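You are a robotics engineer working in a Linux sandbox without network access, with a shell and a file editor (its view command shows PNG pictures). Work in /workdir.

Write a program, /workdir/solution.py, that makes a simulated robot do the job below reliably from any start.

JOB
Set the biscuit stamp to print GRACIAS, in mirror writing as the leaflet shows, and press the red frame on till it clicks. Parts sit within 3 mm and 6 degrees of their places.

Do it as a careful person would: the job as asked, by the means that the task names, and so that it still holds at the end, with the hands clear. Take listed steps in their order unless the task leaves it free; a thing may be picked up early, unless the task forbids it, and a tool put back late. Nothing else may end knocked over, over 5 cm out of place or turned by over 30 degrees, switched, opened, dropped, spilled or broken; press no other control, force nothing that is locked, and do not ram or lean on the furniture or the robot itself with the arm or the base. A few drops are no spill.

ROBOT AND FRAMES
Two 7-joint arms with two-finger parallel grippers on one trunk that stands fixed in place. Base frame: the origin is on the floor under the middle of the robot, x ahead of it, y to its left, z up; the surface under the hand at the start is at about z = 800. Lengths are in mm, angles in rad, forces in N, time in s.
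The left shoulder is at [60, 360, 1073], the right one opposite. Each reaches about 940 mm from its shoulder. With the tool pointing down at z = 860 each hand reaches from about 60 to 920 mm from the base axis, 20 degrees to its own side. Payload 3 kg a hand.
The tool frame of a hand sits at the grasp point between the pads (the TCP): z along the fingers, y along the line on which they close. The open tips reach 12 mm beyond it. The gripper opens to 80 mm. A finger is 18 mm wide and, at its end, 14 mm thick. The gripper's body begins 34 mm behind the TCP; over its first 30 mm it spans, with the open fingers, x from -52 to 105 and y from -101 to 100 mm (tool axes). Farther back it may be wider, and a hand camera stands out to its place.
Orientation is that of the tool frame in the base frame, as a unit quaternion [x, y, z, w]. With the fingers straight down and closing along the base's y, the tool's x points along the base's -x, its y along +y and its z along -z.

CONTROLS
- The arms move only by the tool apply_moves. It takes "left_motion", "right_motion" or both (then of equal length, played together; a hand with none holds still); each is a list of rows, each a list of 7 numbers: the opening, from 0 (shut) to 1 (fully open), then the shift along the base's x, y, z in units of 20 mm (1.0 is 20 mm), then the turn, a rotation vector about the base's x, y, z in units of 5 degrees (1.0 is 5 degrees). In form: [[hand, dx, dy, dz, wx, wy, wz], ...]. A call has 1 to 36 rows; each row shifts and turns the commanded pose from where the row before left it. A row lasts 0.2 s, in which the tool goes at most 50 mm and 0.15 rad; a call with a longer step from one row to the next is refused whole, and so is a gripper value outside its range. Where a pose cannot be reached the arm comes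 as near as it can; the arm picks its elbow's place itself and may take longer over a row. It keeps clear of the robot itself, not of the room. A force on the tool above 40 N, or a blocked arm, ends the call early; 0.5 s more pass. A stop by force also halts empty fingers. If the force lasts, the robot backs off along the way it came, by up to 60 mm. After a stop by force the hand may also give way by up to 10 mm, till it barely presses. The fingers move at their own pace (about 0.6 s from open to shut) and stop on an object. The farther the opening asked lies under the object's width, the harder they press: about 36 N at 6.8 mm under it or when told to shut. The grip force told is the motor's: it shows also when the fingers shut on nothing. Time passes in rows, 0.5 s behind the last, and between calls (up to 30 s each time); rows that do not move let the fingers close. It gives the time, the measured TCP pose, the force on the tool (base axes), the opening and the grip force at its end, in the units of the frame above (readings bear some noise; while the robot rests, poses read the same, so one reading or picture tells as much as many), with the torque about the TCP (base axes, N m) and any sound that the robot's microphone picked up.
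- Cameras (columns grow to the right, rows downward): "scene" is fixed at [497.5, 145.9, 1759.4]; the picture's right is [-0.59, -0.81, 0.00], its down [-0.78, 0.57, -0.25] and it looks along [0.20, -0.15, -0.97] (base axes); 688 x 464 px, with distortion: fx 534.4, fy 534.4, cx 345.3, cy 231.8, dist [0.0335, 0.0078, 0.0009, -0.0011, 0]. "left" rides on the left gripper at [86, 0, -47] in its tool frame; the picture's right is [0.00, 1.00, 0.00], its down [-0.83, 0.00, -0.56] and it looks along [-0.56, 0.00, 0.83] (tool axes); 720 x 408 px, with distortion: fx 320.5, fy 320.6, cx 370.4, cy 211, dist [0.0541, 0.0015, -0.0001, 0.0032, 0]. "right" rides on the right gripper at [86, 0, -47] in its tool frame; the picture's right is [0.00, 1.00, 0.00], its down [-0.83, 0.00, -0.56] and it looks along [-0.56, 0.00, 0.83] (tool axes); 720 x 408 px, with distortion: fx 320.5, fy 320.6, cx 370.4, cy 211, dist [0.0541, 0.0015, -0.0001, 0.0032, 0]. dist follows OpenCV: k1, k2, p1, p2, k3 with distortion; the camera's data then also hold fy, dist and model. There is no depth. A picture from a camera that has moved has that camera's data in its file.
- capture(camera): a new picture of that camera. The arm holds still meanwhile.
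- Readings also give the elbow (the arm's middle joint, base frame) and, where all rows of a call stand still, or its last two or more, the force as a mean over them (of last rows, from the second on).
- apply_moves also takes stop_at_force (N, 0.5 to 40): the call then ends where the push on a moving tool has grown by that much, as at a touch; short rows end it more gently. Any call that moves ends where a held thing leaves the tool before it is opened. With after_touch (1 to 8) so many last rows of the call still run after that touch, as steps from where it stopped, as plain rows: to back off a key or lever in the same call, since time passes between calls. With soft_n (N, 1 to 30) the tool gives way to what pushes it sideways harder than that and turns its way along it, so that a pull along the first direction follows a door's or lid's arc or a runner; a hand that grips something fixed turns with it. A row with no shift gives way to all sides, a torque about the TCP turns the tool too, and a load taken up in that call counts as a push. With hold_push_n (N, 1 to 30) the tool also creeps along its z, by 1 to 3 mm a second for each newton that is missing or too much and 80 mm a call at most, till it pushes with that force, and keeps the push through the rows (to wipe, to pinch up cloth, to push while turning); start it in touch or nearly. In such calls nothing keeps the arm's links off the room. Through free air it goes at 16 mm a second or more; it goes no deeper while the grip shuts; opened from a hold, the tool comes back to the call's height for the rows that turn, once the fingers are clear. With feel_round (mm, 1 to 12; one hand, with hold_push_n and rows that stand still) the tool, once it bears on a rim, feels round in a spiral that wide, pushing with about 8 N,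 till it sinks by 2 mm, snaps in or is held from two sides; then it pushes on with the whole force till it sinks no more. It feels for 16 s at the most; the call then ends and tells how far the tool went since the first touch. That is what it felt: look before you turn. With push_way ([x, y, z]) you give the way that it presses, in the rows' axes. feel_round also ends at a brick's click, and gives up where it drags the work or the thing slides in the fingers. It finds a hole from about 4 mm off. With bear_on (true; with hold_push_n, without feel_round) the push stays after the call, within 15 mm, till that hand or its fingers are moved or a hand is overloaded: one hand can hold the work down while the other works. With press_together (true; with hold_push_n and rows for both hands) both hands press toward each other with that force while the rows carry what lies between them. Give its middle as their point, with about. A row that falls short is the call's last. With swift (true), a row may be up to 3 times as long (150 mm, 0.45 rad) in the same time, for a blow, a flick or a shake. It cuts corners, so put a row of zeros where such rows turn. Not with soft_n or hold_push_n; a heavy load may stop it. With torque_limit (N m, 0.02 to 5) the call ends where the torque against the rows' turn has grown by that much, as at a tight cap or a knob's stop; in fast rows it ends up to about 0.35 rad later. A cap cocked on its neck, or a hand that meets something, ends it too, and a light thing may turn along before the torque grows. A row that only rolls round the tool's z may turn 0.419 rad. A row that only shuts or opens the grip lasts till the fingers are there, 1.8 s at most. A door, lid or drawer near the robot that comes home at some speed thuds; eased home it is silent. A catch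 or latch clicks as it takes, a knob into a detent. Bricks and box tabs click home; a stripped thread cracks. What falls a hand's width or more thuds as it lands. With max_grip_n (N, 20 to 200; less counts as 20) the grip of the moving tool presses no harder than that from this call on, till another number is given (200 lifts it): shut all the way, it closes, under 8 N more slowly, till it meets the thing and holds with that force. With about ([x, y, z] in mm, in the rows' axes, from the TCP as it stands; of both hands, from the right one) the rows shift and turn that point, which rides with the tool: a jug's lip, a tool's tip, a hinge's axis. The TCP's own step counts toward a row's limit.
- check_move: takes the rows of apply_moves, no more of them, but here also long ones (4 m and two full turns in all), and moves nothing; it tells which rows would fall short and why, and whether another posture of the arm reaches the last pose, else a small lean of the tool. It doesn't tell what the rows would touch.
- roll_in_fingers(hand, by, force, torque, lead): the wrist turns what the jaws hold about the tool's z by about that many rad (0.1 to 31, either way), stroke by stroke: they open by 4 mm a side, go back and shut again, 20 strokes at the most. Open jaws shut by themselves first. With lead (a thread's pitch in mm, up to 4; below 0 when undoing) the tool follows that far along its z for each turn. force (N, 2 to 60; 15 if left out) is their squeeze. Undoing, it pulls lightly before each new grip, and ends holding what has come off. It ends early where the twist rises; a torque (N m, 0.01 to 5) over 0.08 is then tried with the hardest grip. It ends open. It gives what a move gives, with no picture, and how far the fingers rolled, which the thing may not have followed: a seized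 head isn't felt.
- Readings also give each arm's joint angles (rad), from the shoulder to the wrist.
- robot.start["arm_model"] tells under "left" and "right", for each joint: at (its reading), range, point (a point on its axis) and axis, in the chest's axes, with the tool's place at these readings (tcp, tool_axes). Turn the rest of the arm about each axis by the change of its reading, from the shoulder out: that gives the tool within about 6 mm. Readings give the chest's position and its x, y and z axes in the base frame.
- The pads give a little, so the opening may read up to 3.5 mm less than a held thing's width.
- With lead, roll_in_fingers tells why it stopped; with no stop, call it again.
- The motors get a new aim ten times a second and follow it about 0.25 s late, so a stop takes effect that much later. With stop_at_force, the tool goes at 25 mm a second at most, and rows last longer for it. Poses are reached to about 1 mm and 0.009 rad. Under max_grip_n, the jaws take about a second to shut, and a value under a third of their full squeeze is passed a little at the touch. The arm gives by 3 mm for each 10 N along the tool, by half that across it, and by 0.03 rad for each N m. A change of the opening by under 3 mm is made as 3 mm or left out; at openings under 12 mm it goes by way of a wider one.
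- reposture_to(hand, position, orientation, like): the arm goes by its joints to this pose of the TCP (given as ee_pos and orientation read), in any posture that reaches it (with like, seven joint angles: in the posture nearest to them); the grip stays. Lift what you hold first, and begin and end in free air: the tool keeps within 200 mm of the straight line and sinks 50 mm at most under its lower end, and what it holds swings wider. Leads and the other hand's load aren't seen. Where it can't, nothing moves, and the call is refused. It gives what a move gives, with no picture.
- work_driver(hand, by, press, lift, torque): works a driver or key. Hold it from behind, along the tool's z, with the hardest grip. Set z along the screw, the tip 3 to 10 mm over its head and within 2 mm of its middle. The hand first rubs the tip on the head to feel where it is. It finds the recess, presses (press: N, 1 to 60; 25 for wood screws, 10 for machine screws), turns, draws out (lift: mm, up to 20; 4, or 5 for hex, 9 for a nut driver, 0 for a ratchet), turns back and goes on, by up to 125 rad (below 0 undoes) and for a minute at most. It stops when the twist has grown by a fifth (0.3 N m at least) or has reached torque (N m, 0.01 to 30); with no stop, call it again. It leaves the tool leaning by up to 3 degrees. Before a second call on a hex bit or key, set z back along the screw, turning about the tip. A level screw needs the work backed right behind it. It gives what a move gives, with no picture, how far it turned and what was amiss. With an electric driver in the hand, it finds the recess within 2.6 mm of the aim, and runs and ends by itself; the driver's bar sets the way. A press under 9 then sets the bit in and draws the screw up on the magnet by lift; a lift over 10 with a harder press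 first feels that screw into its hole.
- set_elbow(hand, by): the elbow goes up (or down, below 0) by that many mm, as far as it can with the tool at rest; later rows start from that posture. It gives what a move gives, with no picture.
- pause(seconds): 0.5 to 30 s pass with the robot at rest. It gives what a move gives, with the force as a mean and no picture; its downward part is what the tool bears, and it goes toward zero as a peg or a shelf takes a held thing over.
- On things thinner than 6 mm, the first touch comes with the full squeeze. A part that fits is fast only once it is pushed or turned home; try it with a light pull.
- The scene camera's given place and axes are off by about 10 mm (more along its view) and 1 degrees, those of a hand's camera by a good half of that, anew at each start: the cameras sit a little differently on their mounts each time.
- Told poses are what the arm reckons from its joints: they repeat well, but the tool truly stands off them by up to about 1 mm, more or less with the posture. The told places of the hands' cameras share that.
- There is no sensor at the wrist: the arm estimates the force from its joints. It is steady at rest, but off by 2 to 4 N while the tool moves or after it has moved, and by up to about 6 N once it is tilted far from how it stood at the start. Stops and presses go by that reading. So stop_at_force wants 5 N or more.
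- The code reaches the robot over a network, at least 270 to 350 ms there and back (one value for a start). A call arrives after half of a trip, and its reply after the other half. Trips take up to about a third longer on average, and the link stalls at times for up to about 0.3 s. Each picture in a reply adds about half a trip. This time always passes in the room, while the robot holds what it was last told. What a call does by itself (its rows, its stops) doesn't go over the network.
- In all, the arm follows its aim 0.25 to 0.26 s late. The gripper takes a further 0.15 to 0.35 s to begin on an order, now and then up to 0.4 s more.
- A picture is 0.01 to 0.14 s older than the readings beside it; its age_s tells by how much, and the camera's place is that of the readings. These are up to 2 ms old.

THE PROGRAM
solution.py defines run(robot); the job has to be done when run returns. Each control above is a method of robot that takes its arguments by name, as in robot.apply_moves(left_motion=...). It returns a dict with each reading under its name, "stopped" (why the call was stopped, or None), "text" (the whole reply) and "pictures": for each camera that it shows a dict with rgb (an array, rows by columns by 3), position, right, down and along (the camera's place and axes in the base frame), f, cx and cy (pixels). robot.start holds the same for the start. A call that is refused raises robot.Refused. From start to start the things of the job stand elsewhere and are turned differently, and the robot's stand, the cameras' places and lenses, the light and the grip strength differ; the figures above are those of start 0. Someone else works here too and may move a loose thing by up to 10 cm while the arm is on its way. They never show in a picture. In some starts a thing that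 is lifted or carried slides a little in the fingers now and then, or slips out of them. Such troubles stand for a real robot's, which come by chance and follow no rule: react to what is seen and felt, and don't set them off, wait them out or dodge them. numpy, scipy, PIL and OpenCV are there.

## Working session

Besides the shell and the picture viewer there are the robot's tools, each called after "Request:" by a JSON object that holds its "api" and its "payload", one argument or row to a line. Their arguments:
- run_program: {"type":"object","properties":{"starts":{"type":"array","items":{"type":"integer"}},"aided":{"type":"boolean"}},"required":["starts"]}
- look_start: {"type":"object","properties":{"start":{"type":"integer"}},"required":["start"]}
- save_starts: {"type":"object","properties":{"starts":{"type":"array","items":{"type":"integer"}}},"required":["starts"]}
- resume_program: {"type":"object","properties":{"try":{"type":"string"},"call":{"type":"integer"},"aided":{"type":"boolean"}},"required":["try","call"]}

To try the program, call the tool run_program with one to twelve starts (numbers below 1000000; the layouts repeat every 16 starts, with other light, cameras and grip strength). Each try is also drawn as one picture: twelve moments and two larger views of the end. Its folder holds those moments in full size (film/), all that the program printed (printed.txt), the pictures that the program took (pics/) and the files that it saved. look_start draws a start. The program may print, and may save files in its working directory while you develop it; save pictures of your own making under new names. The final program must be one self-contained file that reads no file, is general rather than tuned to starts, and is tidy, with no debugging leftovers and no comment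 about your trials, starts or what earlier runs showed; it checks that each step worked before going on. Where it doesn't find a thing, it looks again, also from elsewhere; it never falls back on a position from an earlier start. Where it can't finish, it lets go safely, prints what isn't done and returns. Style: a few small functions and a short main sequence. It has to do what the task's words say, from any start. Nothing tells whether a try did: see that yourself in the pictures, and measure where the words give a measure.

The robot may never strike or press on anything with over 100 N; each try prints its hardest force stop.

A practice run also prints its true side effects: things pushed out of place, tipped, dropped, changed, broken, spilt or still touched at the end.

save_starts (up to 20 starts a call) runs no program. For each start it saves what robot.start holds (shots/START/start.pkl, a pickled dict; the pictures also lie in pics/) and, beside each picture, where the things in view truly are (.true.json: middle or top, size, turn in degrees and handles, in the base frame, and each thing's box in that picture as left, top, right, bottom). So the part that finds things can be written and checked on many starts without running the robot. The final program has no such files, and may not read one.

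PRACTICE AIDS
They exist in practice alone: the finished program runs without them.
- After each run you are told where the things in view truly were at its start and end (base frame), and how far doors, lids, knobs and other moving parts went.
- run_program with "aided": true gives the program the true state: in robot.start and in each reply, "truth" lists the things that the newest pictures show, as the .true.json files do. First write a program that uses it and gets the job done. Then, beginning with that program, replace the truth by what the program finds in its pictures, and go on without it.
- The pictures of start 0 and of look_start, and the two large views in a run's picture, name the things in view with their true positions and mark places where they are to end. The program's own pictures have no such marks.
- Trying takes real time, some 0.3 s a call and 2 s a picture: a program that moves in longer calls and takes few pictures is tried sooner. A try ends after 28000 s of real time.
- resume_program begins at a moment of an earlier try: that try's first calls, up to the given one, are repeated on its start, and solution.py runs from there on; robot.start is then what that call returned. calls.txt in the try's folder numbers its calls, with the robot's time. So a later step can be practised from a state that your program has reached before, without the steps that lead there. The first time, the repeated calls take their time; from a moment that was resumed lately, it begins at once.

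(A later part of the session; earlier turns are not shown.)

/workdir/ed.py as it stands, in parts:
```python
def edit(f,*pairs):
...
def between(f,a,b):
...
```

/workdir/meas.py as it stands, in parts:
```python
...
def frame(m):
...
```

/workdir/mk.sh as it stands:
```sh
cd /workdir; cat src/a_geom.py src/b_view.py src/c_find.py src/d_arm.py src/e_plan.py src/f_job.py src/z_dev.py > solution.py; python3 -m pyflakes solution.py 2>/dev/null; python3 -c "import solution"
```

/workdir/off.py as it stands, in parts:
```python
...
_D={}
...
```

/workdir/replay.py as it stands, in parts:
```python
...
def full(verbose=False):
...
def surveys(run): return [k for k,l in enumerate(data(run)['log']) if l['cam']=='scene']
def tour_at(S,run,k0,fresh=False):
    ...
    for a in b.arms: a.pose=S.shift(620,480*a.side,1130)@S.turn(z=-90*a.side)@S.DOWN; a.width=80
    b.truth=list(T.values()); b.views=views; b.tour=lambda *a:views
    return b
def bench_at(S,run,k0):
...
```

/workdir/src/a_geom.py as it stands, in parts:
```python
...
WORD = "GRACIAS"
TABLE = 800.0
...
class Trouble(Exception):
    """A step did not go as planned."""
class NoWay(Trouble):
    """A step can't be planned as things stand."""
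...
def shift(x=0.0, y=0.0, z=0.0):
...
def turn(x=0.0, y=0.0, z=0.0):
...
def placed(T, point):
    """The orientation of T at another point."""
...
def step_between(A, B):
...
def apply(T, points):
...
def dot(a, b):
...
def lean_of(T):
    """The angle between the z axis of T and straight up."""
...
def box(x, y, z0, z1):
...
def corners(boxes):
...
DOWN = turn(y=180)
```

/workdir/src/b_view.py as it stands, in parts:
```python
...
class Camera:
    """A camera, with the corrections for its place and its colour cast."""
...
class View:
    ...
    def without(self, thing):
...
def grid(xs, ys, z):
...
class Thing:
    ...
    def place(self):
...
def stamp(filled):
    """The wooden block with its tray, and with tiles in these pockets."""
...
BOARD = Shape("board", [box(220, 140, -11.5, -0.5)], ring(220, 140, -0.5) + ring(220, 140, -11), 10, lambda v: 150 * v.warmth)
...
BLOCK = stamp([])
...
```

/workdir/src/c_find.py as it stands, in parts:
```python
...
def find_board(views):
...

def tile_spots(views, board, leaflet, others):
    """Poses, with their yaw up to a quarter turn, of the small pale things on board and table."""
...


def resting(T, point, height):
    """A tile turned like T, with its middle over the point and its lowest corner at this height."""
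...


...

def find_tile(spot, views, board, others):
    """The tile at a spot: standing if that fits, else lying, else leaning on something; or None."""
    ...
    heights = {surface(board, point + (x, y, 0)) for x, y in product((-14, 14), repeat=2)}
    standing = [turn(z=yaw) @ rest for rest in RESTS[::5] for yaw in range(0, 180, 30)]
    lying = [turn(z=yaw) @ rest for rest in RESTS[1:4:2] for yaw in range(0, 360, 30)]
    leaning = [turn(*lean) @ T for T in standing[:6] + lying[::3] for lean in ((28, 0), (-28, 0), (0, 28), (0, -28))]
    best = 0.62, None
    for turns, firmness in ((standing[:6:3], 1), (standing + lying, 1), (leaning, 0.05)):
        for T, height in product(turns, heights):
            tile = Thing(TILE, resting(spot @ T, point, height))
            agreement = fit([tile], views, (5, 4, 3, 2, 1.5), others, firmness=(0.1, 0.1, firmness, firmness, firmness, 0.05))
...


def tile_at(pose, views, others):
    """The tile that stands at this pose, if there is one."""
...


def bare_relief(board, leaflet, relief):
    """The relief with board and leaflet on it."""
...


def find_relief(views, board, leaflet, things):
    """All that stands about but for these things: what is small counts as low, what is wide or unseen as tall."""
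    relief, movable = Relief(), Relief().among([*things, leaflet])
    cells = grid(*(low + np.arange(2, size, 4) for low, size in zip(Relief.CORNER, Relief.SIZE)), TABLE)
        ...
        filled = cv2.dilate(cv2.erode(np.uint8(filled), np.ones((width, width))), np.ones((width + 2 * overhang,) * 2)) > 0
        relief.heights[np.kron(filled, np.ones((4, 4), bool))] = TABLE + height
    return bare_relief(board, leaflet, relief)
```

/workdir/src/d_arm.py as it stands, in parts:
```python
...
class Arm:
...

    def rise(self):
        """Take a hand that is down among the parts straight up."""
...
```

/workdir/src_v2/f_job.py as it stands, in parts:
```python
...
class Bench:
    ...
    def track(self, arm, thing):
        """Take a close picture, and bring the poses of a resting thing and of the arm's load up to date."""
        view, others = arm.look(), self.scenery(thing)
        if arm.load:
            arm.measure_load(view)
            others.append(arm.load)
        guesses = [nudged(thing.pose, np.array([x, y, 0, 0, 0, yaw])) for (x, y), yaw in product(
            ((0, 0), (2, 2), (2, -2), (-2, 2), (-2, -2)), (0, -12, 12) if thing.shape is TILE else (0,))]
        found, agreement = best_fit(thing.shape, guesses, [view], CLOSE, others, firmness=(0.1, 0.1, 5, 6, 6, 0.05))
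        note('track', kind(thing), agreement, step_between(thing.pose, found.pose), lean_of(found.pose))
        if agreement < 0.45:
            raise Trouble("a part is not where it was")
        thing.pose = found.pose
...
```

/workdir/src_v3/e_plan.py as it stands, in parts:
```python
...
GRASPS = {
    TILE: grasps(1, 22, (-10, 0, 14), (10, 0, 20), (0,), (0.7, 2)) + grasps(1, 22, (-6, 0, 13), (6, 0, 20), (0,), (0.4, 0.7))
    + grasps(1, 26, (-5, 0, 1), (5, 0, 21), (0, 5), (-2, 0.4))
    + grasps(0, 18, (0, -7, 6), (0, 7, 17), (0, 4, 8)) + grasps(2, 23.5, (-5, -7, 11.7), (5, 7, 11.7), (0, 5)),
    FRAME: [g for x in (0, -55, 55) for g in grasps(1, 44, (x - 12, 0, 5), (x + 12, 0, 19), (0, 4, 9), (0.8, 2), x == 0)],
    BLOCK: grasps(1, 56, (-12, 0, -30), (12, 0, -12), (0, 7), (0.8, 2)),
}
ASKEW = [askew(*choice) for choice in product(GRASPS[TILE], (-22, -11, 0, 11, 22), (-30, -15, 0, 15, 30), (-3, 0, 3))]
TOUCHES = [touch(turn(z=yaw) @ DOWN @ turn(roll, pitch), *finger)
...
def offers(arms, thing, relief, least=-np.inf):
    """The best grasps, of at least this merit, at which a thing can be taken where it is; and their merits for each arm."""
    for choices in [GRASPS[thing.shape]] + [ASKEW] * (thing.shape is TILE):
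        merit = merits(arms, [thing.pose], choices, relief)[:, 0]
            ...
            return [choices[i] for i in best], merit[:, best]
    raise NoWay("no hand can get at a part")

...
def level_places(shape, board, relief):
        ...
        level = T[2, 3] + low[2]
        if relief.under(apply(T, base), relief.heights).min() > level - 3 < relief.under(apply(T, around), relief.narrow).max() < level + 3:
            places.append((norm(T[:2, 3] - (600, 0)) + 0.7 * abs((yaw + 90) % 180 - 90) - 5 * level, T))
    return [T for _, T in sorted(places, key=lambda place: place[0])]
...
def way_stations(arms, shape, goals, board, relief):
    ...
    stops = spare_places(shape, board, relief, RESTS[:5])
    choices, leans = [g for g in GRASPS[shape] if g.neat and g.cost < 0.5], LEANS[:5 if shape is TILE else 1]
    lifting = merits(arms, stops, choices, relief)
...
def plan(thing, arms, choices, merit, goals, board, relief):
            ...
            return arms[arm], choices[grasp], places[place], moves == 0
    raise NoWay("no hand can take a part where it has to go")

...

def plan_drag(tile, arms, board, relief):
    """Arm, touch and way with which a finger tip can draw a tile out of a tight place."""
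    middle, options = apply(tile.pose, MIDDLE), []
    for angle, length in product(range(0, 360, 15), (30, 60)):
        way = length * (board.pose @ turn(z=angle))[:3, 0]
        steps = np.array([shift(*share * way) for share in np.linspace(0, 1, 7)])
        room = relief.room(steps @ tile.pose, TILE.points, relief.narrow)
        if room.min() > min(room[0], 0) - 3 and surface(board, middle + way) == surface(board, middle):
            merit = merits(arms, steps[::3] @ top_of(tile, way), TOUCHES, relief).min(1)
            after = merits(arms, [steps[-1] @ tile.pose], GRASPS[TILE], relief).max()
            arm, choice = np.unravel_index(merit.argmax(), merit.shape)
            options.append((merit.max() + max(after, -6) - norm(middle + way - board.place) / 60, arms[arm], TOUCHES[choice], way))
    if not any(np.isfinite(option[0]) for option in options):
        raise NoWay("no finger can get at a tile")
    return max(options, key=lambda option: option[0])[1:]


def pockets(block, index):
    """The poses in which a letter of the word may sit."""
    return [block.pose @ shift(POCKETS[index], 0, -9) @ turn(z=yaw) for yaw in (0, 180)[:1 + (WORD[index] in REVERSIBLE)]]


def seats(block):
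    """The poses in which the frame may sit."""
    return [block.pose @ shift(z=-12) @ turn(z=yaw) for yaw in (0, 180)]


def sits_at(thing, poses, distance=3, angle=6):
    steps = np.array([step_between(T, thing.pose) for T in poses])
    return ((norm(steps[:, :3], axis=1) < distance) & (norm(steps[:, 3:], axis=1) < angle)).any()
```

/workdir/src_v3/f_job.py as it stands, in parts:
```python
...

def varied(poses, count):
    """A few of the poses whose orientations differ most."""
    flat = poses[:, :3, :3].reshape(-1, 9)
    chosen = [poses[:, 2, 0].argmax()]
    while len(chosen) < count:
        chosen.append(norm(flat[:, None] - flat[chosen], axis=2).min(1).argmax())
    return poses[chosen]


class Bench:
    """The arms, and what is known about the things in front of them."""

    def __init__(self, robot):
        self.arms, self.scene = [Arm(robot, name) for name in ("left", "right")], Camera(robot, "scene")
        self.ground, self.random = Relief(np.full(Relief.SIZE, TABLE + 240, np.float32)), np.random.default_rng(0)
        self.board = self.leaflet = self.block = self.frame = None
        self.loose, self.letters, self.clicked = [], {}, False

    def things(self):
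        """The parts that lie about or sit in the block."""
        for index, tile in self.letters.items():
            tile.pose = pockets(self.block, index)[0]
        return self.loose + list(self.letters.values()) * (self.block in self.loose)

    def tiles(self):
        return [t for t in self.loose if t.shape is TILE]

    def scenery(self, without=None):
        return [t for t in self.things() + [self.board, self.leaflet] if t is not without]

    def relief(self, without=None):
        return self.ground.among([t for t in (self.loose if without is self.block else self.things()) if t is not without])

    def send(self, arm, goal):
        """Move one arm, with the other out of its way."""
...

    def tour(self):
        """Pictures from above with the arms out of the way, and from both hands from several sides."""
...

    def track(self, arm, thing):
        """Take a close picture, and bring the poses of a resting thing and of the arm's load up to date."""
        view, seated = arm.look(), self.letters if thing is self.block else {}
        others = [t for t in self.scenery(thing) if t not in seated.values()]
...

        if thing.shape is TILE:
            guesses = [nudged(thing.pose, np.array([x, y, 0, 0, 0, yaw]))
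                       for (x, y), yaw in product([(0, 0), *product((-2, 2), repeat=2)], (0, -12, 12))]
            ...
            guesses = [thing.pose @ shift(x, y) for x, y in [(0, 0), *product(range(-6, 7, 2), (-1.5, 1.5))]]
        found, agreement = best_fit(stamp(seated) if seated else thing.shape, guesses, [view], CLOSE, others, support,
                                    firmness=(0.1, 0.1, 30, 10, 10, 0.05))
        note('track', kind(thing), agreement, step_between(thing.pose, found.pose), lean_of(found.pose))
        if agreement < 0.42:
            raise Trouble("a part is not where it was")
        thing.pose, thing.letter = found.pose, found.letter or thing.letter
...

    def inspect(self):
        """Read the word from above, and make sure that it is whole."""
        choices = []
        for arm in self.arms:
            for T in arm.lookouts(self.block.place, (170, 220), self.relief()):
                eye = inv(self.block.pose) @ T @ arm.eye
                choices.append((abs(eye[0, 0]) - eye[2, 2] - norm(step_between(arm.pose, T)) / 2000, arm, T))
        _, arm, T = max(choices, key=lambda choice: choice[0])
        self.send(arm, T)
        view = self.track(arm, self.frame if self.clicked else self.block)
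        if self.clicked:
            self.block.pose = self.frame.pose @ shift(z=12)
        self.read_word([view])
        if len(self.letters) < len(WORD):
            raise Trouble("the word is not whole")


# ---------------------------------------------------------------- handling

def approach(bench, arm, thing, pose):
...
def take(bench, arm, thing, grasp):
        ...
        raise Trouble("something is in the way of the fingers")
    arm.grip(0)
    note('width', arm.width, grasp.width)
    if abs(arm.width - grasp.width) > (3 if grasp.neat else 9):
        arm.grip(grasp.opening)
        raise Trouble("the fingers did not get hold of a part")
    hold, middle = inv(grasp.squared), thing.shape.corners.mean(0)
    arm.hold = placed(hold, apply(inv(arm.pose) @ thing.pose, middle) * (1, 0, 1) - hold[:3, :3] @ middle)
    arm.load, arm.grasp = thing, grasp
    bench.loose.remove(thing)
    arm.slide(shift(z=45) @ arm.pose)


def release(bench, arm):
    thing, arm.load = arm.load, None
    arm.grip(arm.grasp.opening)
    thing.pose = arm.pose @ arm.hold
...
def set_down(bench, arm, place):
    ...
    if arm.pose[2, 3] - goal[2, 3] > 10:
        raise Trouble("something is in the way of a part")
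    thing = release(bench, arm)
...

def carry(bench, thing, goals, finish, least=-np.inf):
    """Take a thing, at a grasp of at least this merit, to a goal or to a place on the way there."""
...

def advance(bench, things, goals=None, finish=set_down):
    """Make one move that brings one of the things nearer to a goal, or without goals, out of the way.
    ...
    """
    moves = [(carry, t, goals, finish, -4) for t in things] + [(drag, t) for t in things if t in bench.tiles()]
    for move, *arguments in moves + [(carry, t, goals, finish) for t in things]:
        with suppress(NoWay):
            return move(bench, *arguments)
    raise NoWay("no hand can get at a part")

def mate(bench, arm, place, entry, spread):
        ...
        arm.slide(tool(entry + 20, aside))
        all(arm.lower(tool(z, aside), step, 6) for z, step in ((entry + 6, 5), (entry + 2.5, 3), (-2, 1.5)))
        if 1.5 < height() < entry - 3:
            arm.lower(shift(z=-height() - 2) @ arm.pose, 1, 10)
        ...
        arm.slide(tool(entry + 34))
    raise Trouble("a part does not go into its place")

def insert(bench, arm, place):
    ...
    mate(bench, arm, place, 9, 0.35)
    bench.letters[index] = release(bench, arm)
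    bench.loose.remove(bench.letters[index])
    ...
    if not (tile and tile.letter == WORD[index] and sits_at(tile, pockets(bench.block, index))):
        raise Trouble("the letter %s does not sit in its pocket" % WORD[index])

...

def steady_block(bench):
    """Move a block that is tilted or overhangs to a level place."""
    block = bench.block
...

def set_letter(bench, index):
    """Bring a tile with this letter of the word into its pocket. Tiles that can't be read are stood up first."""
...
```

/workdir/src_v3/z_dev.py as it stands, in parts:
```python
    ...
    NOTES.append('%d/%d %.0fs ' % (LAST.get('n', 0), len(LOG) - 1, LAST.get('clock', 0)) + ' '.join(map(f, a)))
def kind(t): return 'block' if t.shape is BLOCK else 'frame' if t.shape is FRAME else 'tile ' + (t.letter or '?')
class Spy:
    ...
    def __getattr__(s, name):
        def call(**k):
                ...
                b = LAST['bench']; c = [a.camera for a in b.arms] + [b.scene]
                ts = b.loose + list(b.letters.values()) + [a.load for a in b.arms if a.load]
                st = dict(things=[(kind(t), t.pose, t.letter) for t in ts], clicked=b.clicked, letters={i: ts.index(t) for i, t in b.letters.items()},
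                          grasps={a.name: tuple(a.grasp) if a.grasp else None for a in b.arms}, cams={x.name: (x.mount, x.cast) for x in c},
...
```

View /workdir/v/a.png

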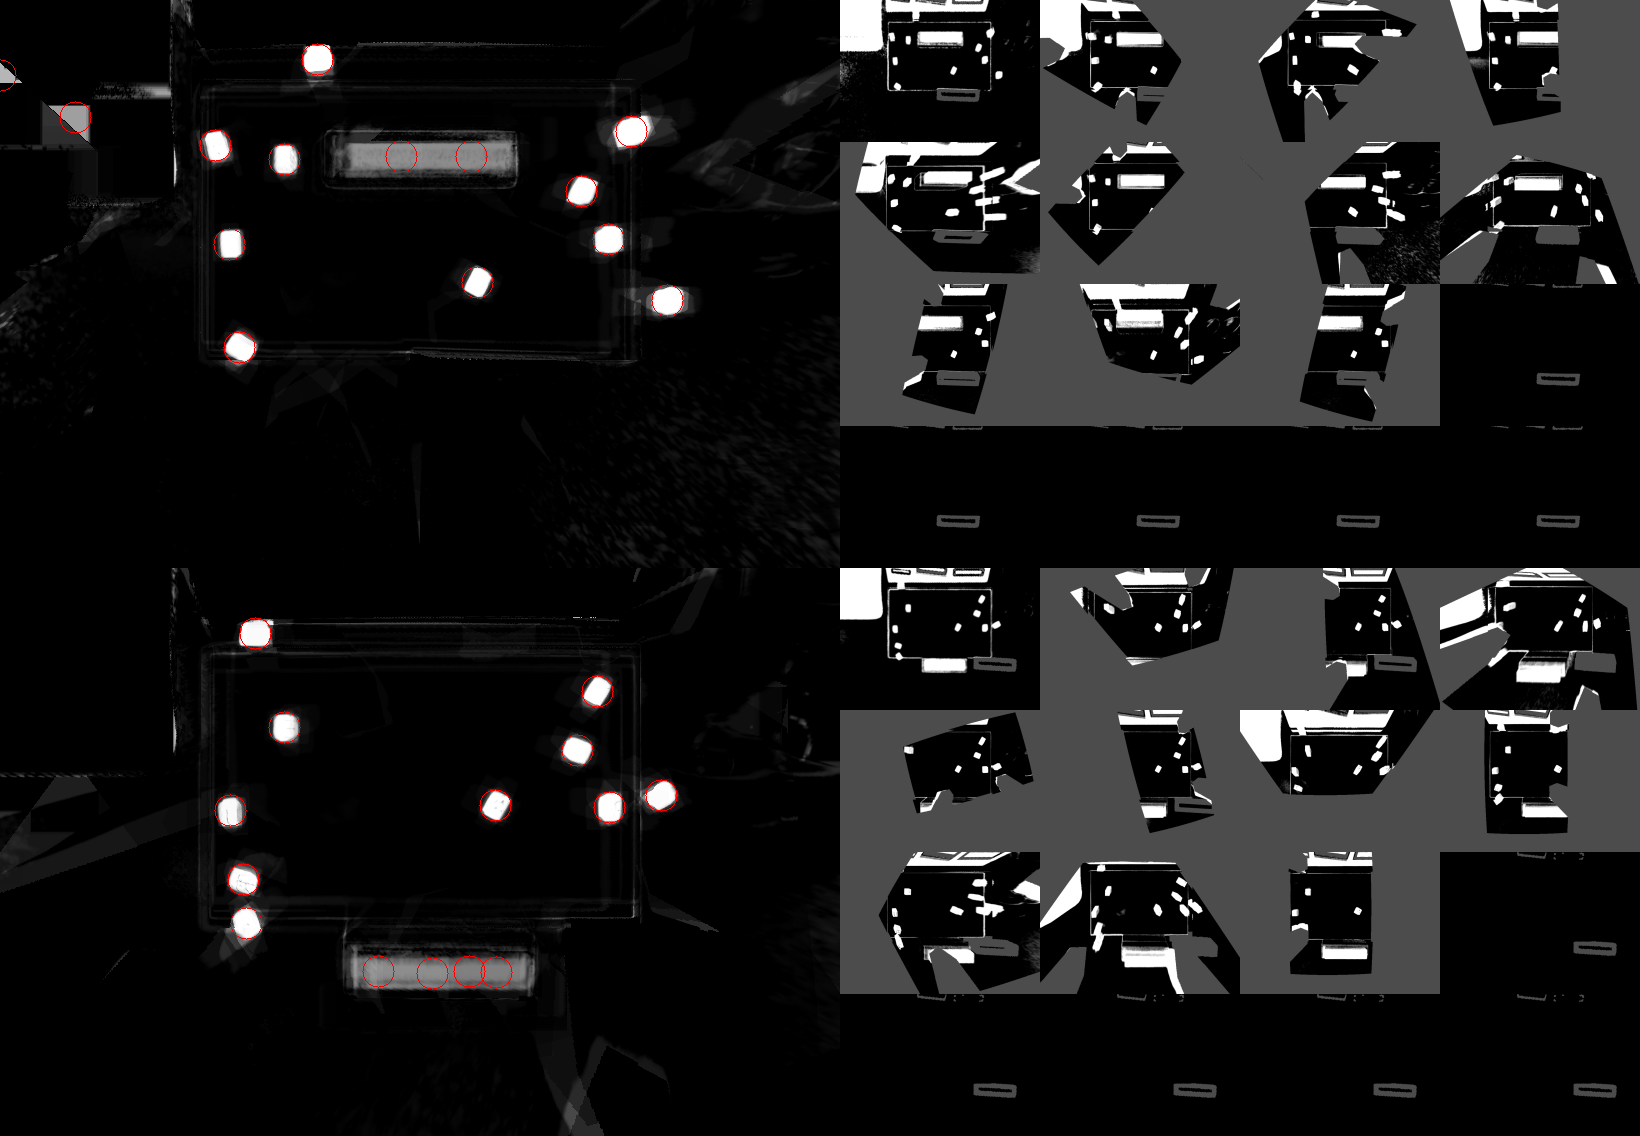

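```bash
cd /workdir && cat > e1.py <<'E'
from ed import *
edit('c_find.py',
(between('c_find.py',"def tile_spots(","def resting("),'''def patches(colours, points, axes):
    """Strength and pose, with its yaw up to a quarter turn, of each patch of a tile's size on a map in these axes."""
    strength = cv2.GaussianBlur(cv2.morphologyEx(colours, cv2.MORPH_OPEN, disc(5)), (0, 0), 6)
    found = []
    for i, j in np.argwhere((strength > 0.18) & (strength == cv2.dilate(strength, disc(13)))):
        patch = cv2.GaussianBlur(cv2.getRectSubPix(colours, (41, 41), (float(j), float(i))), (0, 0), 1)
        slope = np.dot((1, 1j), np.reshape(np.gradient(patch), (2, -1)))
        yaw = np.angle((abs(slope) ** 2 * np.exp(4j * np.angle(slope))).sum(), deg=True) / 4
        found.append((strength[i, j], placed(axes, points[i, j]) @ turn(z=yaw)))
    return found


def tile_spots(views, board, leaflet, block, known, least):
    """Where something like a tile lies on board, table or block that is not in the known relief; the clearest first."""
    colours, points = table_map(views, pale, board, leaflet, 15, 1, 44)
    found = patches(colours * (known.under(points, known.narrow) < points[..., 2] - 8), points, board.pose)
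    below = 1
    for height in (10, 27):
        points = apply(block.pose, grid(np.arange(-110, 110), np.arange(-45, 45), height))
        colours = below * bench_map(views, cream, points, leaflet, 0)[0] * (known.under(points, known.narrow) < points[..., 2] - 5)
        found += patches(colours, points, block.pose)
        below = cv2.dilate(cv2.morphologyEx(colours, cv2.MORPH_OPEN, disc(4)), disc(14))
    return [pose for strength, pose in sorted(found, key=lambda pair: -pair[0]) if strength > least]


'''),
(between('c_find.py',"def find_tile(","    standing = "),'''def find_tile(spot, views, relief, others):
    """The tile at a spot, or None: standing if that fits, else lying, else leaning on something. With its merit."""
    point, around = spot[:3, 3], apply(spot, grid(*[np.arange(-12, 13, 4)] * 2, 0))
    views = [view for view, shown in zip(views, gather(views, pale, around[2:5, 2:5])) if np.nan_to_num(shown).mean() > 0.5]
    heights = {3 * round((height - TABLE) / 3): height for height in relief.under(around, relief.heights).ravel()}.values()
'''),
("""    best = 0.62, None
""","""    best = 0.62, None
    if len(views) < 2:
        return best
"""),
(between('c_find.py',"def tile_at(","def bare_relief("),'''def holds(block, index, views, others):
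    """Whether this letter of the word sits in its pocket."""
    tile, others = Thing(TILE, pockets(block, index)[0]), [*others, Thing(BLOCK, block.pose)]
    if mean_of(gather(views, cream, apply(tile.pose, FACE))).mean() < 0.4:
        return False
    fit([tile], views, (3, 2), others, firmness=(3,) * 6)
    read_letter(tile, views, others)
    return tile.letter == WORD[index] and sits_at(tile, pockets(block, index))


'''),
(between('c_find.py',"def bare_relief(","def find_relief("),'''def bare_relief(board, leaflet):
    """The table with board and leaflet on it."""
    relief = Relief()
    relief.add(apply(board.pose, BOARD.corners))
    for y in range(-163, 163, 4):
        relief.add(apply(leaflet.pose, corners([((-211, y, 0), (211, y + 4, 0))])))
    relief.add(apply(leaflet.pose, corners([((-211, 163, 0), (211, 163, -90))])))
    return relief


'''),
("relief, movable = Relief(), Relief().among","relief, movable = bare_relief(board, leaflet), Relief().among"),
("""        relief.heights[np.kron(filled, np.ones((4, 4), bool))] = TABLE + height
    return bare_relief(board, leaflet, relief)""","""        relief.heights = np.maximum(relief.heights, np.float32(TABLE + height * np.kron(filled, np.ones((4, 4)))))
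    return relief"""),
)
edit('e_plan.py',
("    TILE: grasps(",'    "tile": grasps('),
(between('e_plan.py',"    FRAME: [g","}\nASKEW"),'''    "frame": [g for x in (0, -55, 55) for g in grasps(1, 44, (x - 12, 0, 5), (x + 12, 0, 19), (0, 4, 9), (0.8, 2), x == 0)]
    + grasps(1, 44, (-12, 0, 0), (12, 0, 14), (0, 4), (-2, -0.8), False)
    + [g for x in (-55, 55) for g in grasps(2, 19.5, (x - 9, -10, 10), (x + 9, 10, 10), (0, 5), neat=False) if abs(g.pose[1, 2]) > 0.95],
    "block": grasps(1, 56, (-12, 0, -30), (12, 0, -12), (0, 7), (0.8, 2)),
'''),
("product(GRASPS[TILE], (-22",'product(GRASPS["tile"], (-22'),
("[GRASPS[thing.shape]] +","[GRASPS[thing.shape.name]] +"),
('raise NoWay("no hand can get at a part")','raise NoWay("no hand can get at the " + thing.shape.name)'),
("for g in GRASPS[shape] if","for g in GRASPS[shape.name] if"),
('raise NoWay("no hand can take a part where it has to go")','raise NoWay("no hand can take the %s where it has to go" % thing.shape.name)'),
("""        if relief.under(apply(T, base), relief.heights).min() > level - 3 < relief.under(apply(T, around), relief.narrow).max() < level + 3:
""","""        lowest, highest = relief.under(apply(T, base), relief.heights).min(), relief.under(apply(T, around), relief.narrow).max()
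        if lowest > level - 3 and highest < level + 3:
"""),
(between('e_plan.py',"def plan_drag(","def pockets("),'''def plan_drag(tile, arms, board, relief):
    """Arm, touch and way with which a finger tip can draw a tile from a tight place to a better one."""
    def ease(T):
        return np.clip(merits(arms, [T], GRASPS["tile"], relief).max(), -6, -1) - norm(T[:3, 3] - board.place) / 60

    middle, now, options = apply(tile.pose, MIDDLE), ease(tile.pose), []
    for angle, length in product(range(0, 360, 15), (30, 60)):
        way = length * (board.pose @ turn(z=angle))[:3, 0]
        steps = np.array([shift(*share * way) for share in np.linspace(0, 1, 7)])
        room, gain = relief.room(steps @ tile.pose, TILE.points, relief.narrow), ease(steps[-1] @ tile.pose) - now
        if gain > 0.15 and room.min() > min(room[0], 0) - 3 and surface(board, middle + way) == surface(board, middle):
            merit = merits(arms, steps[::3] @ top_of(tile, way), TOUCHES, relief).min(1)
            arm, choice = np.unravel_index(merit.argmax(), merit.shape)
            options.append((merit.max() + gain, arms[arm], TOUCHES[choice], way))
    if not any(np.isfinite(option[0]) for option in options):
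        raise NoWay("no finger can get at the tile")
    return max(options, key=lambda option: option[0])[1:]


def plan_handover(giver, taker, relief):
    """A pose in the air at which the other hand can take the frame by its top, beside the hand that holds it; and that grasp."""
    end, options = -55 if giver.grasp.pose[0, 3] > 0 else 55, []
    poses = np.array([shift(x, 0, z) @ turn(-90 * taker.side) @ turn(z=spin)
                      for x, z, spin in product(range(400, 701, 50), range(980, 1101, 40), range(0, 360, 30))])
    for grasp in (g for g in GRASPS["frame"] if norm(g.pose[:3, 3] - (end, 0, 17)) < 1):
        hands = (giver, poses @ inv(giver.hold)), (taker, poses @ grasp.pose), (taker, poses @ grasp.pose @ shift(z=-60))
        merit = np.min([np.minimum(arm.slack(T), arm.room(T, relief, 80) - 15) for arm, T in hands], 0).clip(max=25)
        merit = np.where(merit > 0, merit - poses[:, 2, 3] / 10, -np.inf)
        options.append((merit.max(), poses[merit.argmax()], grasp))
    merit, pose, grasp = max(options, key=lambda option: option[0])
    if not np.isfinite(merit):
        raise NoWay("the hands can't pass the frame to each other")
    return pose, grasp


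'''),
)
edit('f_job.py',
(between('f_job.py',"def varied(","    def send("),'''def varied(poses, count):
    """A few of the poses whose orientations differ most, with the camera's steepest among them."""
    flat = poses[:, :3, :3].reshape(-1, 9)
    chosen = [poses[:, 2, 0].argmax()]
    while len(chosen) < count:
        chosen.append(norm(flat[:, None] - flat[chosen], axis=2).min(1).argmax())
    return poses[chosen]


class Bench:
    """The arms, and what is known about the things in front of them."""

    def __init__(self, robot):
        self.arms, self.scene = [Arm(robot, name) for name in ("left", "right")], Camera(robot, "scene")
        self.ground, self.random = Relief(np.full(Relief.SIZE, TABLE + 240, np.float32)), np.random.default_rng(0)
        self.board = self.leaflet = self.block = self.frame = None
        self.loose, self.letters, self.clicked = [], set(), False

    def tiles(self):
        return [t for t in self.loose if t.shape is TILE]

    def scenery(self, without=None):
        return [t for t in self.loose + [self.board, self.leaflet] if t is not without]

    def relief(self, without=None):
        return self.ground.among([t for t in self.loose if t is not without])

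    def seat(self, letters):
        """Count the tiles in these pockets as a part of the block."""
        self.letters, self.block.shape = letters, stamp(letters)

'''),
(between('f_job.py',"    def tour(","    def track("),'''    def look_round(self, arm, point, distances, count, relief):
        """Pictures of a point from several sides, as far as the arm gets there."""
        poses, views = arm.lookouts(point, distances, relief), []
        poses = varied(poses, count) if len(poses) else [arm.pose]
        for T in sorted(poses, key=lambda T: arm.side * arm.coordinates(T[None])[0, 5]):
            with suppress(Trouble):
                arm.go(T, relief)
            views.append(arm.look())
            if arm.load:
                views[-1] = views[-1].without(arm.load)
        arm.park(relief)
        return views

    def tour(self):
        """Pictures from above with the arms out of the way, and from both hands from several sides."""
        for arm in self.arms:
            arm.rise()
            arm.opening = 0 if arm.load else 80
            arm.park(self.relief())
        views = [self.scene.look()]
        board, relief = find_board(views), Relief()
        relief.add(apply(board.pose, corners([box(700, 400, 0, 110)])))
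        for y in range(0, 200, 10):
            relief.add(apply(board.pose, corners([((-255, 140 + y, 0), (255, 400, min(1.38 * y + 10, 260)))])))
        for arm in self.arms:
            target = board.place + (0, 90 * arm.side, 0) + self.random.uniform(-20, 20, 3)
            views += self.look_round(arm, target, (270, 330), 5, relief.among([]))
        return views

    def survey(self):
        """Find everything anew."""
        views, cameras = self.tour(), [self.scene] + [arm.camera for arm in self.arms]
        held = [arm.load for arm in self.arms if arm.load]
        self.board = calibrate(views, cameras)
        self.leaflet, self.loose = find_leaflet(views, self.board), []
        for name, find in (("block", find_block), ("frame", find_frame)):
            if getattr(self, name) not in held:
                part, agreement = find(views, self.board, self.leaflet, self.scenery())
                note('survey', name, agreement, step_between(np.eye(4), inv(self.board.pose) @ part.pose))
                if agreement < 0.42:
                    raise Trouble("the %s is not to be seen" % name)
                setattr(self, name, part)
                self.loose.append(part)
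        self.ground = find_relief(views, self.board, self.leaflet, self.loose)
        found = [self.tile_among([spot], views) for spot in self.spots(views, 0.45)]
        self.loose += [tile for tile in found if tile and tile.letter]
        fit(self.loose + [self.board], views, (5, 4, 3, 3, 2, 2, 1.5), self.scenery(), cameras + views)
        if not held:
            self.read_word(views)
            self.ground = find_relief(views, self.board, self.leaflet, self.loose)
            self.search(views)
        for tile in self.tiles():
            tile.pose = levelled(tile.pose)
        self.ground = find_relief(views, self.board, self.leaflet, self.loose)
        note('SURVEY', ''.join(t.letter or '?' for t in self.tiles()), sorted(self.letters))

    def spots(self, views, least):
        """Where tiles may lie that are not known yet."""
        known = Relief(np.where(self.ground.heights > TABLE + 100, self.ground.heights, np.float32(TABLE))).among(self.loose)
        return tile_spots(views, self.board, self.leaflet, self.block, known, least)

    def tile_among(self, spots, views):
        """The likeliest tile at one of these spots, or None."""
        relief = Relief().among([self.board, self.block, self.frame])
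        found = [find_tile(spot, views, relief, self.scenery()) for spot in spots]
        for (m, t), spot in zip(found, spots):
            if not t or m < 0.85 or not t.letter or lean_of(t.pose) > 5:
                note('  spot', apply(inv(self.board.pose), spot[:3, 3]), m, *([t.letter, apply(inv(self.board.pose) @ t.pose, MIDDLE), lean_of(t.pose)] if t else []))
        return max(found, key=lambda pair: pair[0], default=(0, None))[1]

    def lacking(self):
        """Whether there are too few tiles for the rest of the word."""
        found = Counter(tile.letter for tile in self.tiles())
        wanted = Counter(letter for index, letter in enumerate(WORD) if index not in self.letters)
        return sum((wanted - found).values()) > found[None]

    def search(self, views):
        """As long as tiles are lacking, look closely at the spots where one may lie."""
        tried = []
        while self.lacking() and len(tried) < 6:
            points = [s[:3, 3] for s in self.spots(views, 0) if all(norm(s[:3, 3] - point) > 15 for point in tried)]
            if not points:
                return
            tried.append(points[0])
            note('CLOSER', apply(inv(self.board.pose), points[0]))
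            relief = self.relief()
            arm = max(self.arms, key=lambda arm: len(arm.lookouts(points[0], (180, 230), relief)))
            close = self.look_round(arm, points[0], (180, 230), 4, relief)
            fit(self.loose + [self.board], close, (4, 3, 2, 2), self.scenery(), close, firmness=(30,) * 6)
            views += close
            self.read_word(views)
            tile = self.tile_among([s for s in self.spots(views, 0) if norm(s[:3, 3] - points[0]) < 30][:2], views)
            self.loose += [tile] if tile else []

    def read_word(self, views):
        """See which letters sit in their pockets. A new word is set so that it stands upright below the leaflet."""
        readings = []
        for block in (Thing(BLOCK, self.block.pose @ turn(z=yaw)) for yaw in (0, 180)):
            letters = {i for i in range(len(WORD)) if holds(block, i, views, self.scenery(self.block))}
            readings.append((len(letters) + block.pose[:3, 1] @ self.board.pose[:3, 1] / 3, block.pose, letters))
        _, self.block.pose, letters = max(readings, key=lambda reading: reading[0])
        self.seat(letters)

'''),
(between('f_job.py',"        view, seated = arm.look()","        if thing.shape is TILE:\n            guesses"),'''        view, others = arm.look(), self.scenery(thing)
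        if arm.load:
            arm.measure_load(view)
            others.append(arm.load)

        def support(guess):
            tiles = [guess] if thing.shape is TILE else [Thing(TILE, pockets(guess, i)[0]) for i in self.letters]
            return redness(guess, [view]) if thing is self.frame else sum(read_letter(t, [view], others) for t in tiles)

'''),
("""best_fit(stamp(seated) if seated else thing.shape, guesses, [view], CLOSE, others, support,
                                    firmness""","""best_fit(thing.shape, guesses, [view], CLOSE, others, support, firmness"""),
('Trouble("a part is not where it was")','Trouble("the %s is not where it was" % thing.shape.name)'),
(between('f_job.py',"    def inspect(","# ---------------------------------------------------------------- handling"),'''    def inspect(self):
        """Read the word from above, and make sure that it is whole."""
        choices, relief = [], self.relief()
        for arm in self.arms:
            for T in arm.lookouts(self.block.place + self.random.uniform(-15, 15, 3), (170, 220), relief):
                eye = inv(self.block.pose) @ T @ arm.eye
                choices.append((abs(eye[0, 0]) - eye[2, 2] - norm(step_between(arm.pose, T)) / 2000, arm, T))
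        _, arm, T = max(choices, key=lambda choice: choice[0])
        with suppress(Trouble):
            self.send(arm, T)
        view = self.track(arm, self.frame if self.clicked else self.block)
        if self.clicked:
            self.block.pose = self.frame.pose @ shift(z=12)
        self.read_word([view])
        if len(self.letters) < len(WORD):
            raise Trouble("the word is not whole")


'''),
('''    arm.grip(0)
    note('width', arm.width, grasp.width)
    if abs(arm.width - grasp.width) > (3 if grasp.neat else 9):
        arm.grip(grasp.opening)
        raise Trouble("the fingers did not get hold of a part")
    hold, middle = inv(grasp.squared), thing.shape.corners.mean(0)
    arm.hold = placed(hold, apply(inv(arm.pose) @ thing.pose, middle) * (1, 0, 1) - hold[:3, :3] @ middle)
    arm.load, arm.grasp = thing, grasp
    bench.loose.remove(thing)
''','''    arm.seize(thing, grasp)
    bench.loose.remove(thing)
'''),
('Trouble("something is in the way of a part")','Trouble("something is in the way of the " + arm.load.shape.name)'),
("def carry(",'''def turn_over(bench, frame):
    """Take a frame that lies on its back or side, and pass it to the other hand, which takes it by its top."""
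    if frame in bench.loose:
        choices, merit = offers(bench.arms, frame, bench.relief(frame))
        arm, choice = np.unravel_index(merit.argmax(), merit.shape)
        take(bench, bench.arms[arm], frame, choices[choice])
    giver, taker = sorted(bench.arms, key=lambda arm: arm.load is not frame)
    if not giver.load:
        return
    giver.measure_load(giver.look())
    pose, grasp = plan_handover(giver, taker, bench.relief())
    note('HANDOVER', giver.name, pose[:3, 3], giver.coordinates((pose @ inv(giver.hold))[None])[0], taker.coordinates((pose @ grasp.pose)[None])[0])
    bench.send(giver, pose @ inv(giver.hold))
    frame.pose, taker.opening = giver.pose @ giver.hold, 80
    taker.go(frame.pose @ grasp.pose @ shift(z=-60), bench.relief())
    free = taker.lower(frame.pose @ grasp.pose, 5, 10)
    note('at', free, step_between(frame.pose @ grasp.pose, taker.pose))
    taker.seize(frame, grasp)
    giver.load = None
    giver.grip(giver.grasp.opening)
    giver.slide(giver.pose @ shift(z=-60))


def carry('''),
('''    moves = [(carry, t, goals, finish, -4) for t in things] + [(drag, t) for t in things if t in bench.tiles()]
    for move''','''    if bench.frame in things and not face_up(bench.frame, bench.arms):
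        return turn_over(bench, bench.frame)
    moves = [(carry, t, goals, finish, -4) for t in things] + [(drag, t) for t in things if t in bench.tiles()]
    for move'''),
("def advance(",'''def face_up(frame, arms):
    """Whether the frame lies with its top up, or is held by its top."""
    holds = [arm.hold for arm in arms if arm.load is frame]
    return (DOWN @ holds[0] if holds else frame.pose)[2, 2] > 0.6


def advance('''),
('''        all(arm.lower(tool(z, aside), step, 6) for z, step in ((entry + 6, 5), (entry + 2.5, 3), (-2, 1.5)))
''','''        for level, step in ((entry + 6, 5), (entry + 2.5, 3), (-2, 1.5)):
            if not arm.lower(tool(level, aside), step, 6):
                break
'''),
('Trouble("a part does not go into its place")','Trouble("the %s does not go into its place" % arm.load.shape.name)'),
(between('f_job.py',"    bench.letters[index] = release",'        raise Trouble("the letter %s does not sit'),'''    bench.loose.remove(release(bench, arm))
    bench.seat(bench.letters | {index})
    if not holds(bench.block, index, [bench.track(arm, bench.block)], bench.scenery(bench.block)):
'''),
('''            release(bench, arm)
            return
''','''            release(bench, arm).pose = seats(bench.block)[0]
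            return
'''),
(between('f_job.py',"def steady_block(","def set_letter("),'''def place_block(bench):
    """Move a block that is tilted, overhangs or is hard to reach to a better place."""
    block, choices = bench.block, [g for g in GRASPS["tile"] if g.width == 22]
    places = [pockets(block, index)[0] for index in range(len(WORD))]
    reach = merits(bench.arms, places, choices, bench.relief()).max((0, 2))
    note('reach', reach)
    handy = np.delete(reach, list(bench.letters)).min(initial=0) > -2
    for _ in range(4):
        if handy and lean_of(block.pose) < 2.5 and np.ptp(surface(bench.board, apply(block.pose, 0.95 * BLOCK.corners))) == 0:
            return
        advance(bench, [block])
        handy = True
        if not bench.letters and block.pose[:3, 1] @ bench.board.pose[:3, 1] < 0:
            block.pose = block.pose @ turn(z=180)


'''),
("    steady_block(bench)\n","    with suppress(NoWay):\n        place_block(bench)\n"),
)
edit('d_arm.py',("    def rise(self):",'''    def seize(self, thing, grasp):
        """Shut the fingers on a thing, which comes to their middle, and make sure that they hold it."""
        self.grip(0)
        note('width', self.width, grasp.width)
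        if abs(self.width - grasp.width) > (3 if grasp.neat else 9):
            self.grip(grasp.opening)
            raise Trouble("the fingers did not get hold of the " + thing.shape.name)
        hold, middle = inv(grasp.squared), thing.shape.corners.mean(0)
        self.hold = placed(hold, apply(inv(self.pose) @ thing.pose, middle) * (1, 0, 1) - hold[:3, :3] @ middle)
        self.load, self.grasp = thing, grasp

    def rise(self):'''))
edit('z_dev.py',("def kind(t): return 'block' if t.shape is BLOCK else 'frame' if t.shape is FRAME else 'tile ' + (t.letter or '?')","def kind(t): return 'tile ' + (t.letter or '?') if t.shape is TILE else t.shape.name"),
("b.loose + list(b.letters.values()) + [","b.loose + ["),("letters={i: ts.index(t) for i, t in b.letters.items()}","seated=sorted(b.letters)"))
E
python3 e1.py && sh mk.sh && sed -i "s/S.kind=.*/S.kind=lambda t:'tile '+(t.letter or '?') if t.shape is S.TILE else t.shape.name/; s/b.tour=lambda \*a:views/b.tour=lambda *a:list(views); b.look_round=lambda *a:[]/" replay.py
cat > t32.py <<'E'
from replay import *
import sys
S=full(True)
for a in sys.argv[1:]:
    run,i=a.split(':'); t0=time.time(); print('==',a); b=bench_at(S,run,surveys(run)[int(i)]); 
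    print('%.0fs'%(time.time()-t0),S.merits(b.arms,[S.pockets(b.block,i)[0] for i in range(7)],[g for g in S.GRASPS['tile'] if g.width==22],b.relief()).max((0,2)).round(1)); off._D.clear()
E
export OMP_NUM_THREADS=1 OPENBLAS_NUM_THREADS=1; (timeout 560 python3 t32.py 023_start4:2 023_start13:0 023_start13:1 023_start3:0 023_start9:2 023_start0:2 023_start5:0 023_start6:0 021_start1:0 021_start2:0 > o0.txt 2>&1 & timeout 560 python3 t32.py 021_start7:1 021_start8:0 021_start10:0 021_start11:0 021_start15:0 023_start12:0 023_start12:1 023_start14:0 023_start14:1 > o1.txt 2>&1; wait); cat o0.txt o1.txt | grep -v "^survey"
```

```text
== 023_start4:2
  spot [189.0 -20.0 15.1] 0.84 P [189.7 -19.7 11.0] 2.09
CLOSER [-364.0 -36.0 3.9]
Traceback (most recent call last):
  File "/workdir/t32.py", line 5, in <module>
    run,i=a.split(':'); t0=time.time(); print('==',a); b=bench_at(S,run,surveys(run)[int(i)]);
                                                         ~~~~~~~~^^^^^^^^^^^^^^^^^^^^^^^^^^^^
  File "/workdir/replay.py", line 36, in bench_at
    b=tour_at(S,run,k0); b.survey(); return b
                         ~~~~~~~~^^
  File "f_job.py", line 94, in survey
  File "f_job.py", line 132, in search
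  File "b_view.py", line 238, in fit
ValueError: need at least one array to concatenate
== 021_start7:1
  spot [128.0 152.0 2.4] 0.81 None [128.6 152.6 -3.7] 89.39
  spot [-96.0 130.1 14.5] 0.84 C [-96.2 129.9 12.5] 90.27
CLOSER [128.0 152.0 2.3]
Traceback (most recent call last):
  File "/workdir/t32.py", line 5, in <module>
    run,i=a.split(':'); t0=time.time(); print('==',a); b=bench_at(S,run,surveys(run)[int(i)]);
                                                         ~~~~~~~~^^^^^^^^^^^^^^^^^^^^^^^^^^^^
  File "/workdir/replay.py", line 36, in bench_at
    b=tour_at(S,run,k0); b.survey(); return b
                         ~~~~~~~~^^
  File "f_job.py", line 94, in survey
  File "f_job.py", line 132, in search
  File "b_view.py", line 238, in fit
ValueError: need at least one array to concatenate
```

```bash
cd /workdir && sed -i "s/b.look_round=lambda \*a:\[\]/b.look_round=lambda *a:[S.copy(views[0])]/" replay.py; export OMP_NUM_THREADS=1 OPENBLAS_NUM_THREADS=1; (timeout 570 python3 t32.py 023_start4:2 023_start13:0 023_start13:1 023_start3:0 023_start9:2 023_start0:2 023_start5:0 023_start6:0 021_start1:0 021_start2:0 > o0.txt 2>&1 & timeout 570 python3 t32.py 021_start7:1 021_start8:0 021_start10:0 021_start11:0 021_start15:0 023_start12:0 023_start12:1 023_start14:0 023_start14:1 > o1.txt 2>&1; wait); cat o0.txt o1.txt | grep -v "^survey"
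```

```text
== 023_start4:2
  spot [189.0 -20.0 15.1] 0.84 P [189.7 -19.7 11.0] 2.09
CLOSER [-364.0 -36.0 3.9]
  spot [-368.0 -35.0 3.9] 0.62
CLOSER [59.1 37.8 48.5]
  spot [60.1 37.8 48.5] 0.62
  spot [44.1 49.9 65.4] 0.62
CLOSER [22.1 36.8 48.5]
  spot [23.1 36.8 48.5] 0.62
  spot [2.1 36.8 48.5] 0.62
CLOSER [330.0 74.0 2.0]
  spot [328.0 72.0 2.0] 0.88 None [339.2 79.9 -29.0] 109.43
SURVEY PSAEU? (0 1 2 3)
188s [-0.3 -0.3 -0.3 -0.3 -0.3 -0.3 -0.3]
== 023_start13:0
  spot [-174.0 -136.0 15.2] 0.84 C [-174.0 -136.7 10.3] 0.56
  spot [-165.0 154.0 3.2] 0.70 A [-166.5 153.3 -3.8] 89.83
SURVEY CAIGPSEAUR ()
22s [-1.4 -1.7 -2.  -2.8 -4.  -4.  -2.9]
== 023_start13:1
  spot [-166.0 151.0 3.0] 0.80 None [-166.2 153.3 -3.4] 89.47
  spot [48.3 -152.4 36.7] 0.62
CLOSER [-166.0 150.0 2.8]
  spot [-166.0 150.0 2.8] 0.85 None [-166.3 153.4 -3.8] 89.69
SURVEY IPSEU? (0 1 2 3)
56s [-1.4 -1.7 -2.  -2.8 -inf -4.1 -2.9]
== 023_start3:0
  spot [-102.0 160.0 3.0] 0.73 None [-102.7 162.1 -3.2] 88.98
  spot [-135.0 60.0 14.9] 0.85 E [-135.0 60.3 10.6] 0.81
CLOSER [-102.0 160.0 2.9]
  spot [-102.0 160.0 2.9] 0.82 None [-102.7 162.1 -3.4] 89.98
SURVEY SIPCAUGEA? ()
28s [-0.3 -0.3 -0.3 -0.3 -0.3 -0.3 -0.3]
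== 023_start9:2
SURVEY PEU (0 1 2 3 4 5 6)
22s [-0.3 -0.3 -0.3 -0.4 -0.5 -0.7 -1. ]
== 023_start0:2
SURVEY PAESU (0 1 2 3 4)
16s [-0.3 -0.3 -0.5 -0.7 -0.9 -0.5 -0.5]
== 023_start5:0
  spot [235.0 125.0 2.9] 0.87 None [236.4 124.5 -2.9] 89.80
CLOSER [236.0 125.0 2.5]
  spot [235.0 125.0 2.4] 0.82 None [237.5 125.1 -3.9] 89.94
SURVEY APSGACEUR? ()
24s [-0.4 -0.4 -0.3 -0.3 -0.3 -0.3 -0.3]
== 023_start6:0
  spot [247.0 112.0 2.7] 0.79 None [249.4 114.4 -3.0] 89.08
CLOSER [248.0 113.0 2.7]
  spot [248.0 113.0 2.7] 0.86 None [249.3 114.6 -3.2] 89.10
SURVEY PARIAGECU? ()
21s [-0.4 -0.5 -0.5 -0.5 -0.5 -0.5 -0.5]
== 021_start1:0
  spot [233.0 110.0 3.2] 0.78 S [236.6 111.5 -0.9] 0.67
  spot [73.0 -6.0 15.1] 0.84 G [73.7 -6.0 11.2] 0.05
SURVEY SIPGRUCAEA ()
21s [-0.4 -0.5 -0.5 -0.5 -0.5 -0.5 -0.5]
== 021_start2:0
  spot [206.0 -86.0 15.1] 0.84 S [207.3 -86.5 10.8] 1.68
SURVEY IPASREGCUA ()
21s [-0.3 -0.3 -0.3 -0.3 -0.3 -0.3 -0.5]
== 021_start7:1
  spot [128.0 152.0 2.4] 0.81 None [128.6 152.6 -3.7] 89.39
  spot [-96.0 130.1 14.5] 0.84 C [-96.2 129.9 12.5] 90.27
CLOSER [128.0 152.0 2.3]
  spot [128.0 152.0 2.3] 0.83 None [128.6 152.6 -3.8] 89.64
SURVEY IPSUEC? (0 1 2)
38s [-0.3 -0.3 -0.3 -0.3 -0.3 -0.4 -0.4]
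== 021_start8:0
  spot [244.0 -4.0 2.7] 0.86 None [246.0 -3.8 -2.8] 88.73
  spot [159.0 149.0 2.9] 0.87 None [160.2 153.9 0.7] 89.59
CLOSER [245.0 -4.0 2.7]
  spot [245.0 -4.0 2.6] 0.90 None [246.3 -3.7 -3.1] 88.73
CLOSER [159.0 151.0 2.7]
  spot [159.0 151.0 2.7] 0.86 None [160.2 154.2 0.3] 89.66
SURVEY PECARUSG?? ()
39s [-0.4 -0.4 -0.3 -0.3 -0.3 -0.3 -0.3]
== 021_start10:0
  spot [233.0 35.0 2.8] 0.82 None [234.5 34.2 3.5] 34.06
CLOSER [234.0 35.0 2.8]
  spot [234.0 35.0 2.8] 0.85 None [235.2 34.4 2.8] 34.40
SURVEY SGPIECUAR? ()
41s [-0.6 -0.7 -inf -inf -inf -inf -inf]
== 021_start11:0
  spot [251.0 -6.0 2.9] 0.84 None [251.3 -6.0 1.1] 89.81
CLOSER [252.0 -6.0 3.1]
  spot [252.0 -6.0 3.1] 0.92 None [251.6 -5.9 0.9] 89.60
SURVEY IARCSPEAU? ()
29s [-0.5 -0.4 -0.4 -0.4 -0.4 -0.4 -0.4]
== 021_start15:0
  spot [-35.1 136.0 14.4] 0.83 C [-34.9 135.7 12.1] 1.67
  spot [-135.1 60.0 14.0] 0.84 E [-134.8 60.2 11.3] 0.78
  spot [-149.1 -51.0 14.2] 0.82 R [-148.4 -50.6 10.9] 0.94
SURVEY IPGCESUARA ()
21s [-0.3 -0.3 -0.3 -0.3 -0.3 -0.3 -0.3]
== 023_start12:0
SURVEY SAPAGIRECU ()
20s [-0.4 -0.5 -0.5 -0.5 -0.5 -0.5 -0.5]
== 023_start12:1
SURVEY PEU (0 1 2 3 4 5 6)
18s [-0.4 -0.5 -0.5 -0.5 -0.5 -0.5 -0.5]
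== 023_start14:0
  spot [155.0 140.0 14.5] 0.84 G [154.3 137.9 12.2] 1.67
  spot [189.0 -20.0 14.9] 0.82 P [188.8 -20.0 12.8] 0.53
  spot [237.0 85.0 2.6] 0.78 S [238.2 85.2 0.4] 1.79
  spot [95.0 -3.0 14.9] 0.81 A [95.2 -2.9 11.4] 1.67
  spot [81.0 -41.0 15.1] 0.80 I [81.6 -40.9 10.9] 1.86
SURVEY GRPESCUAAI ()
17s [-0.3 -0.3 -0.3 -0.4 -0.5 -0.5 -0.5]
== 023_start14:1
SURVEY USPEA (0 1 2 3 4)
13s [-0.4 -0.5 -0.5 -0.5 -0.5 -0.5 -0.5]
```

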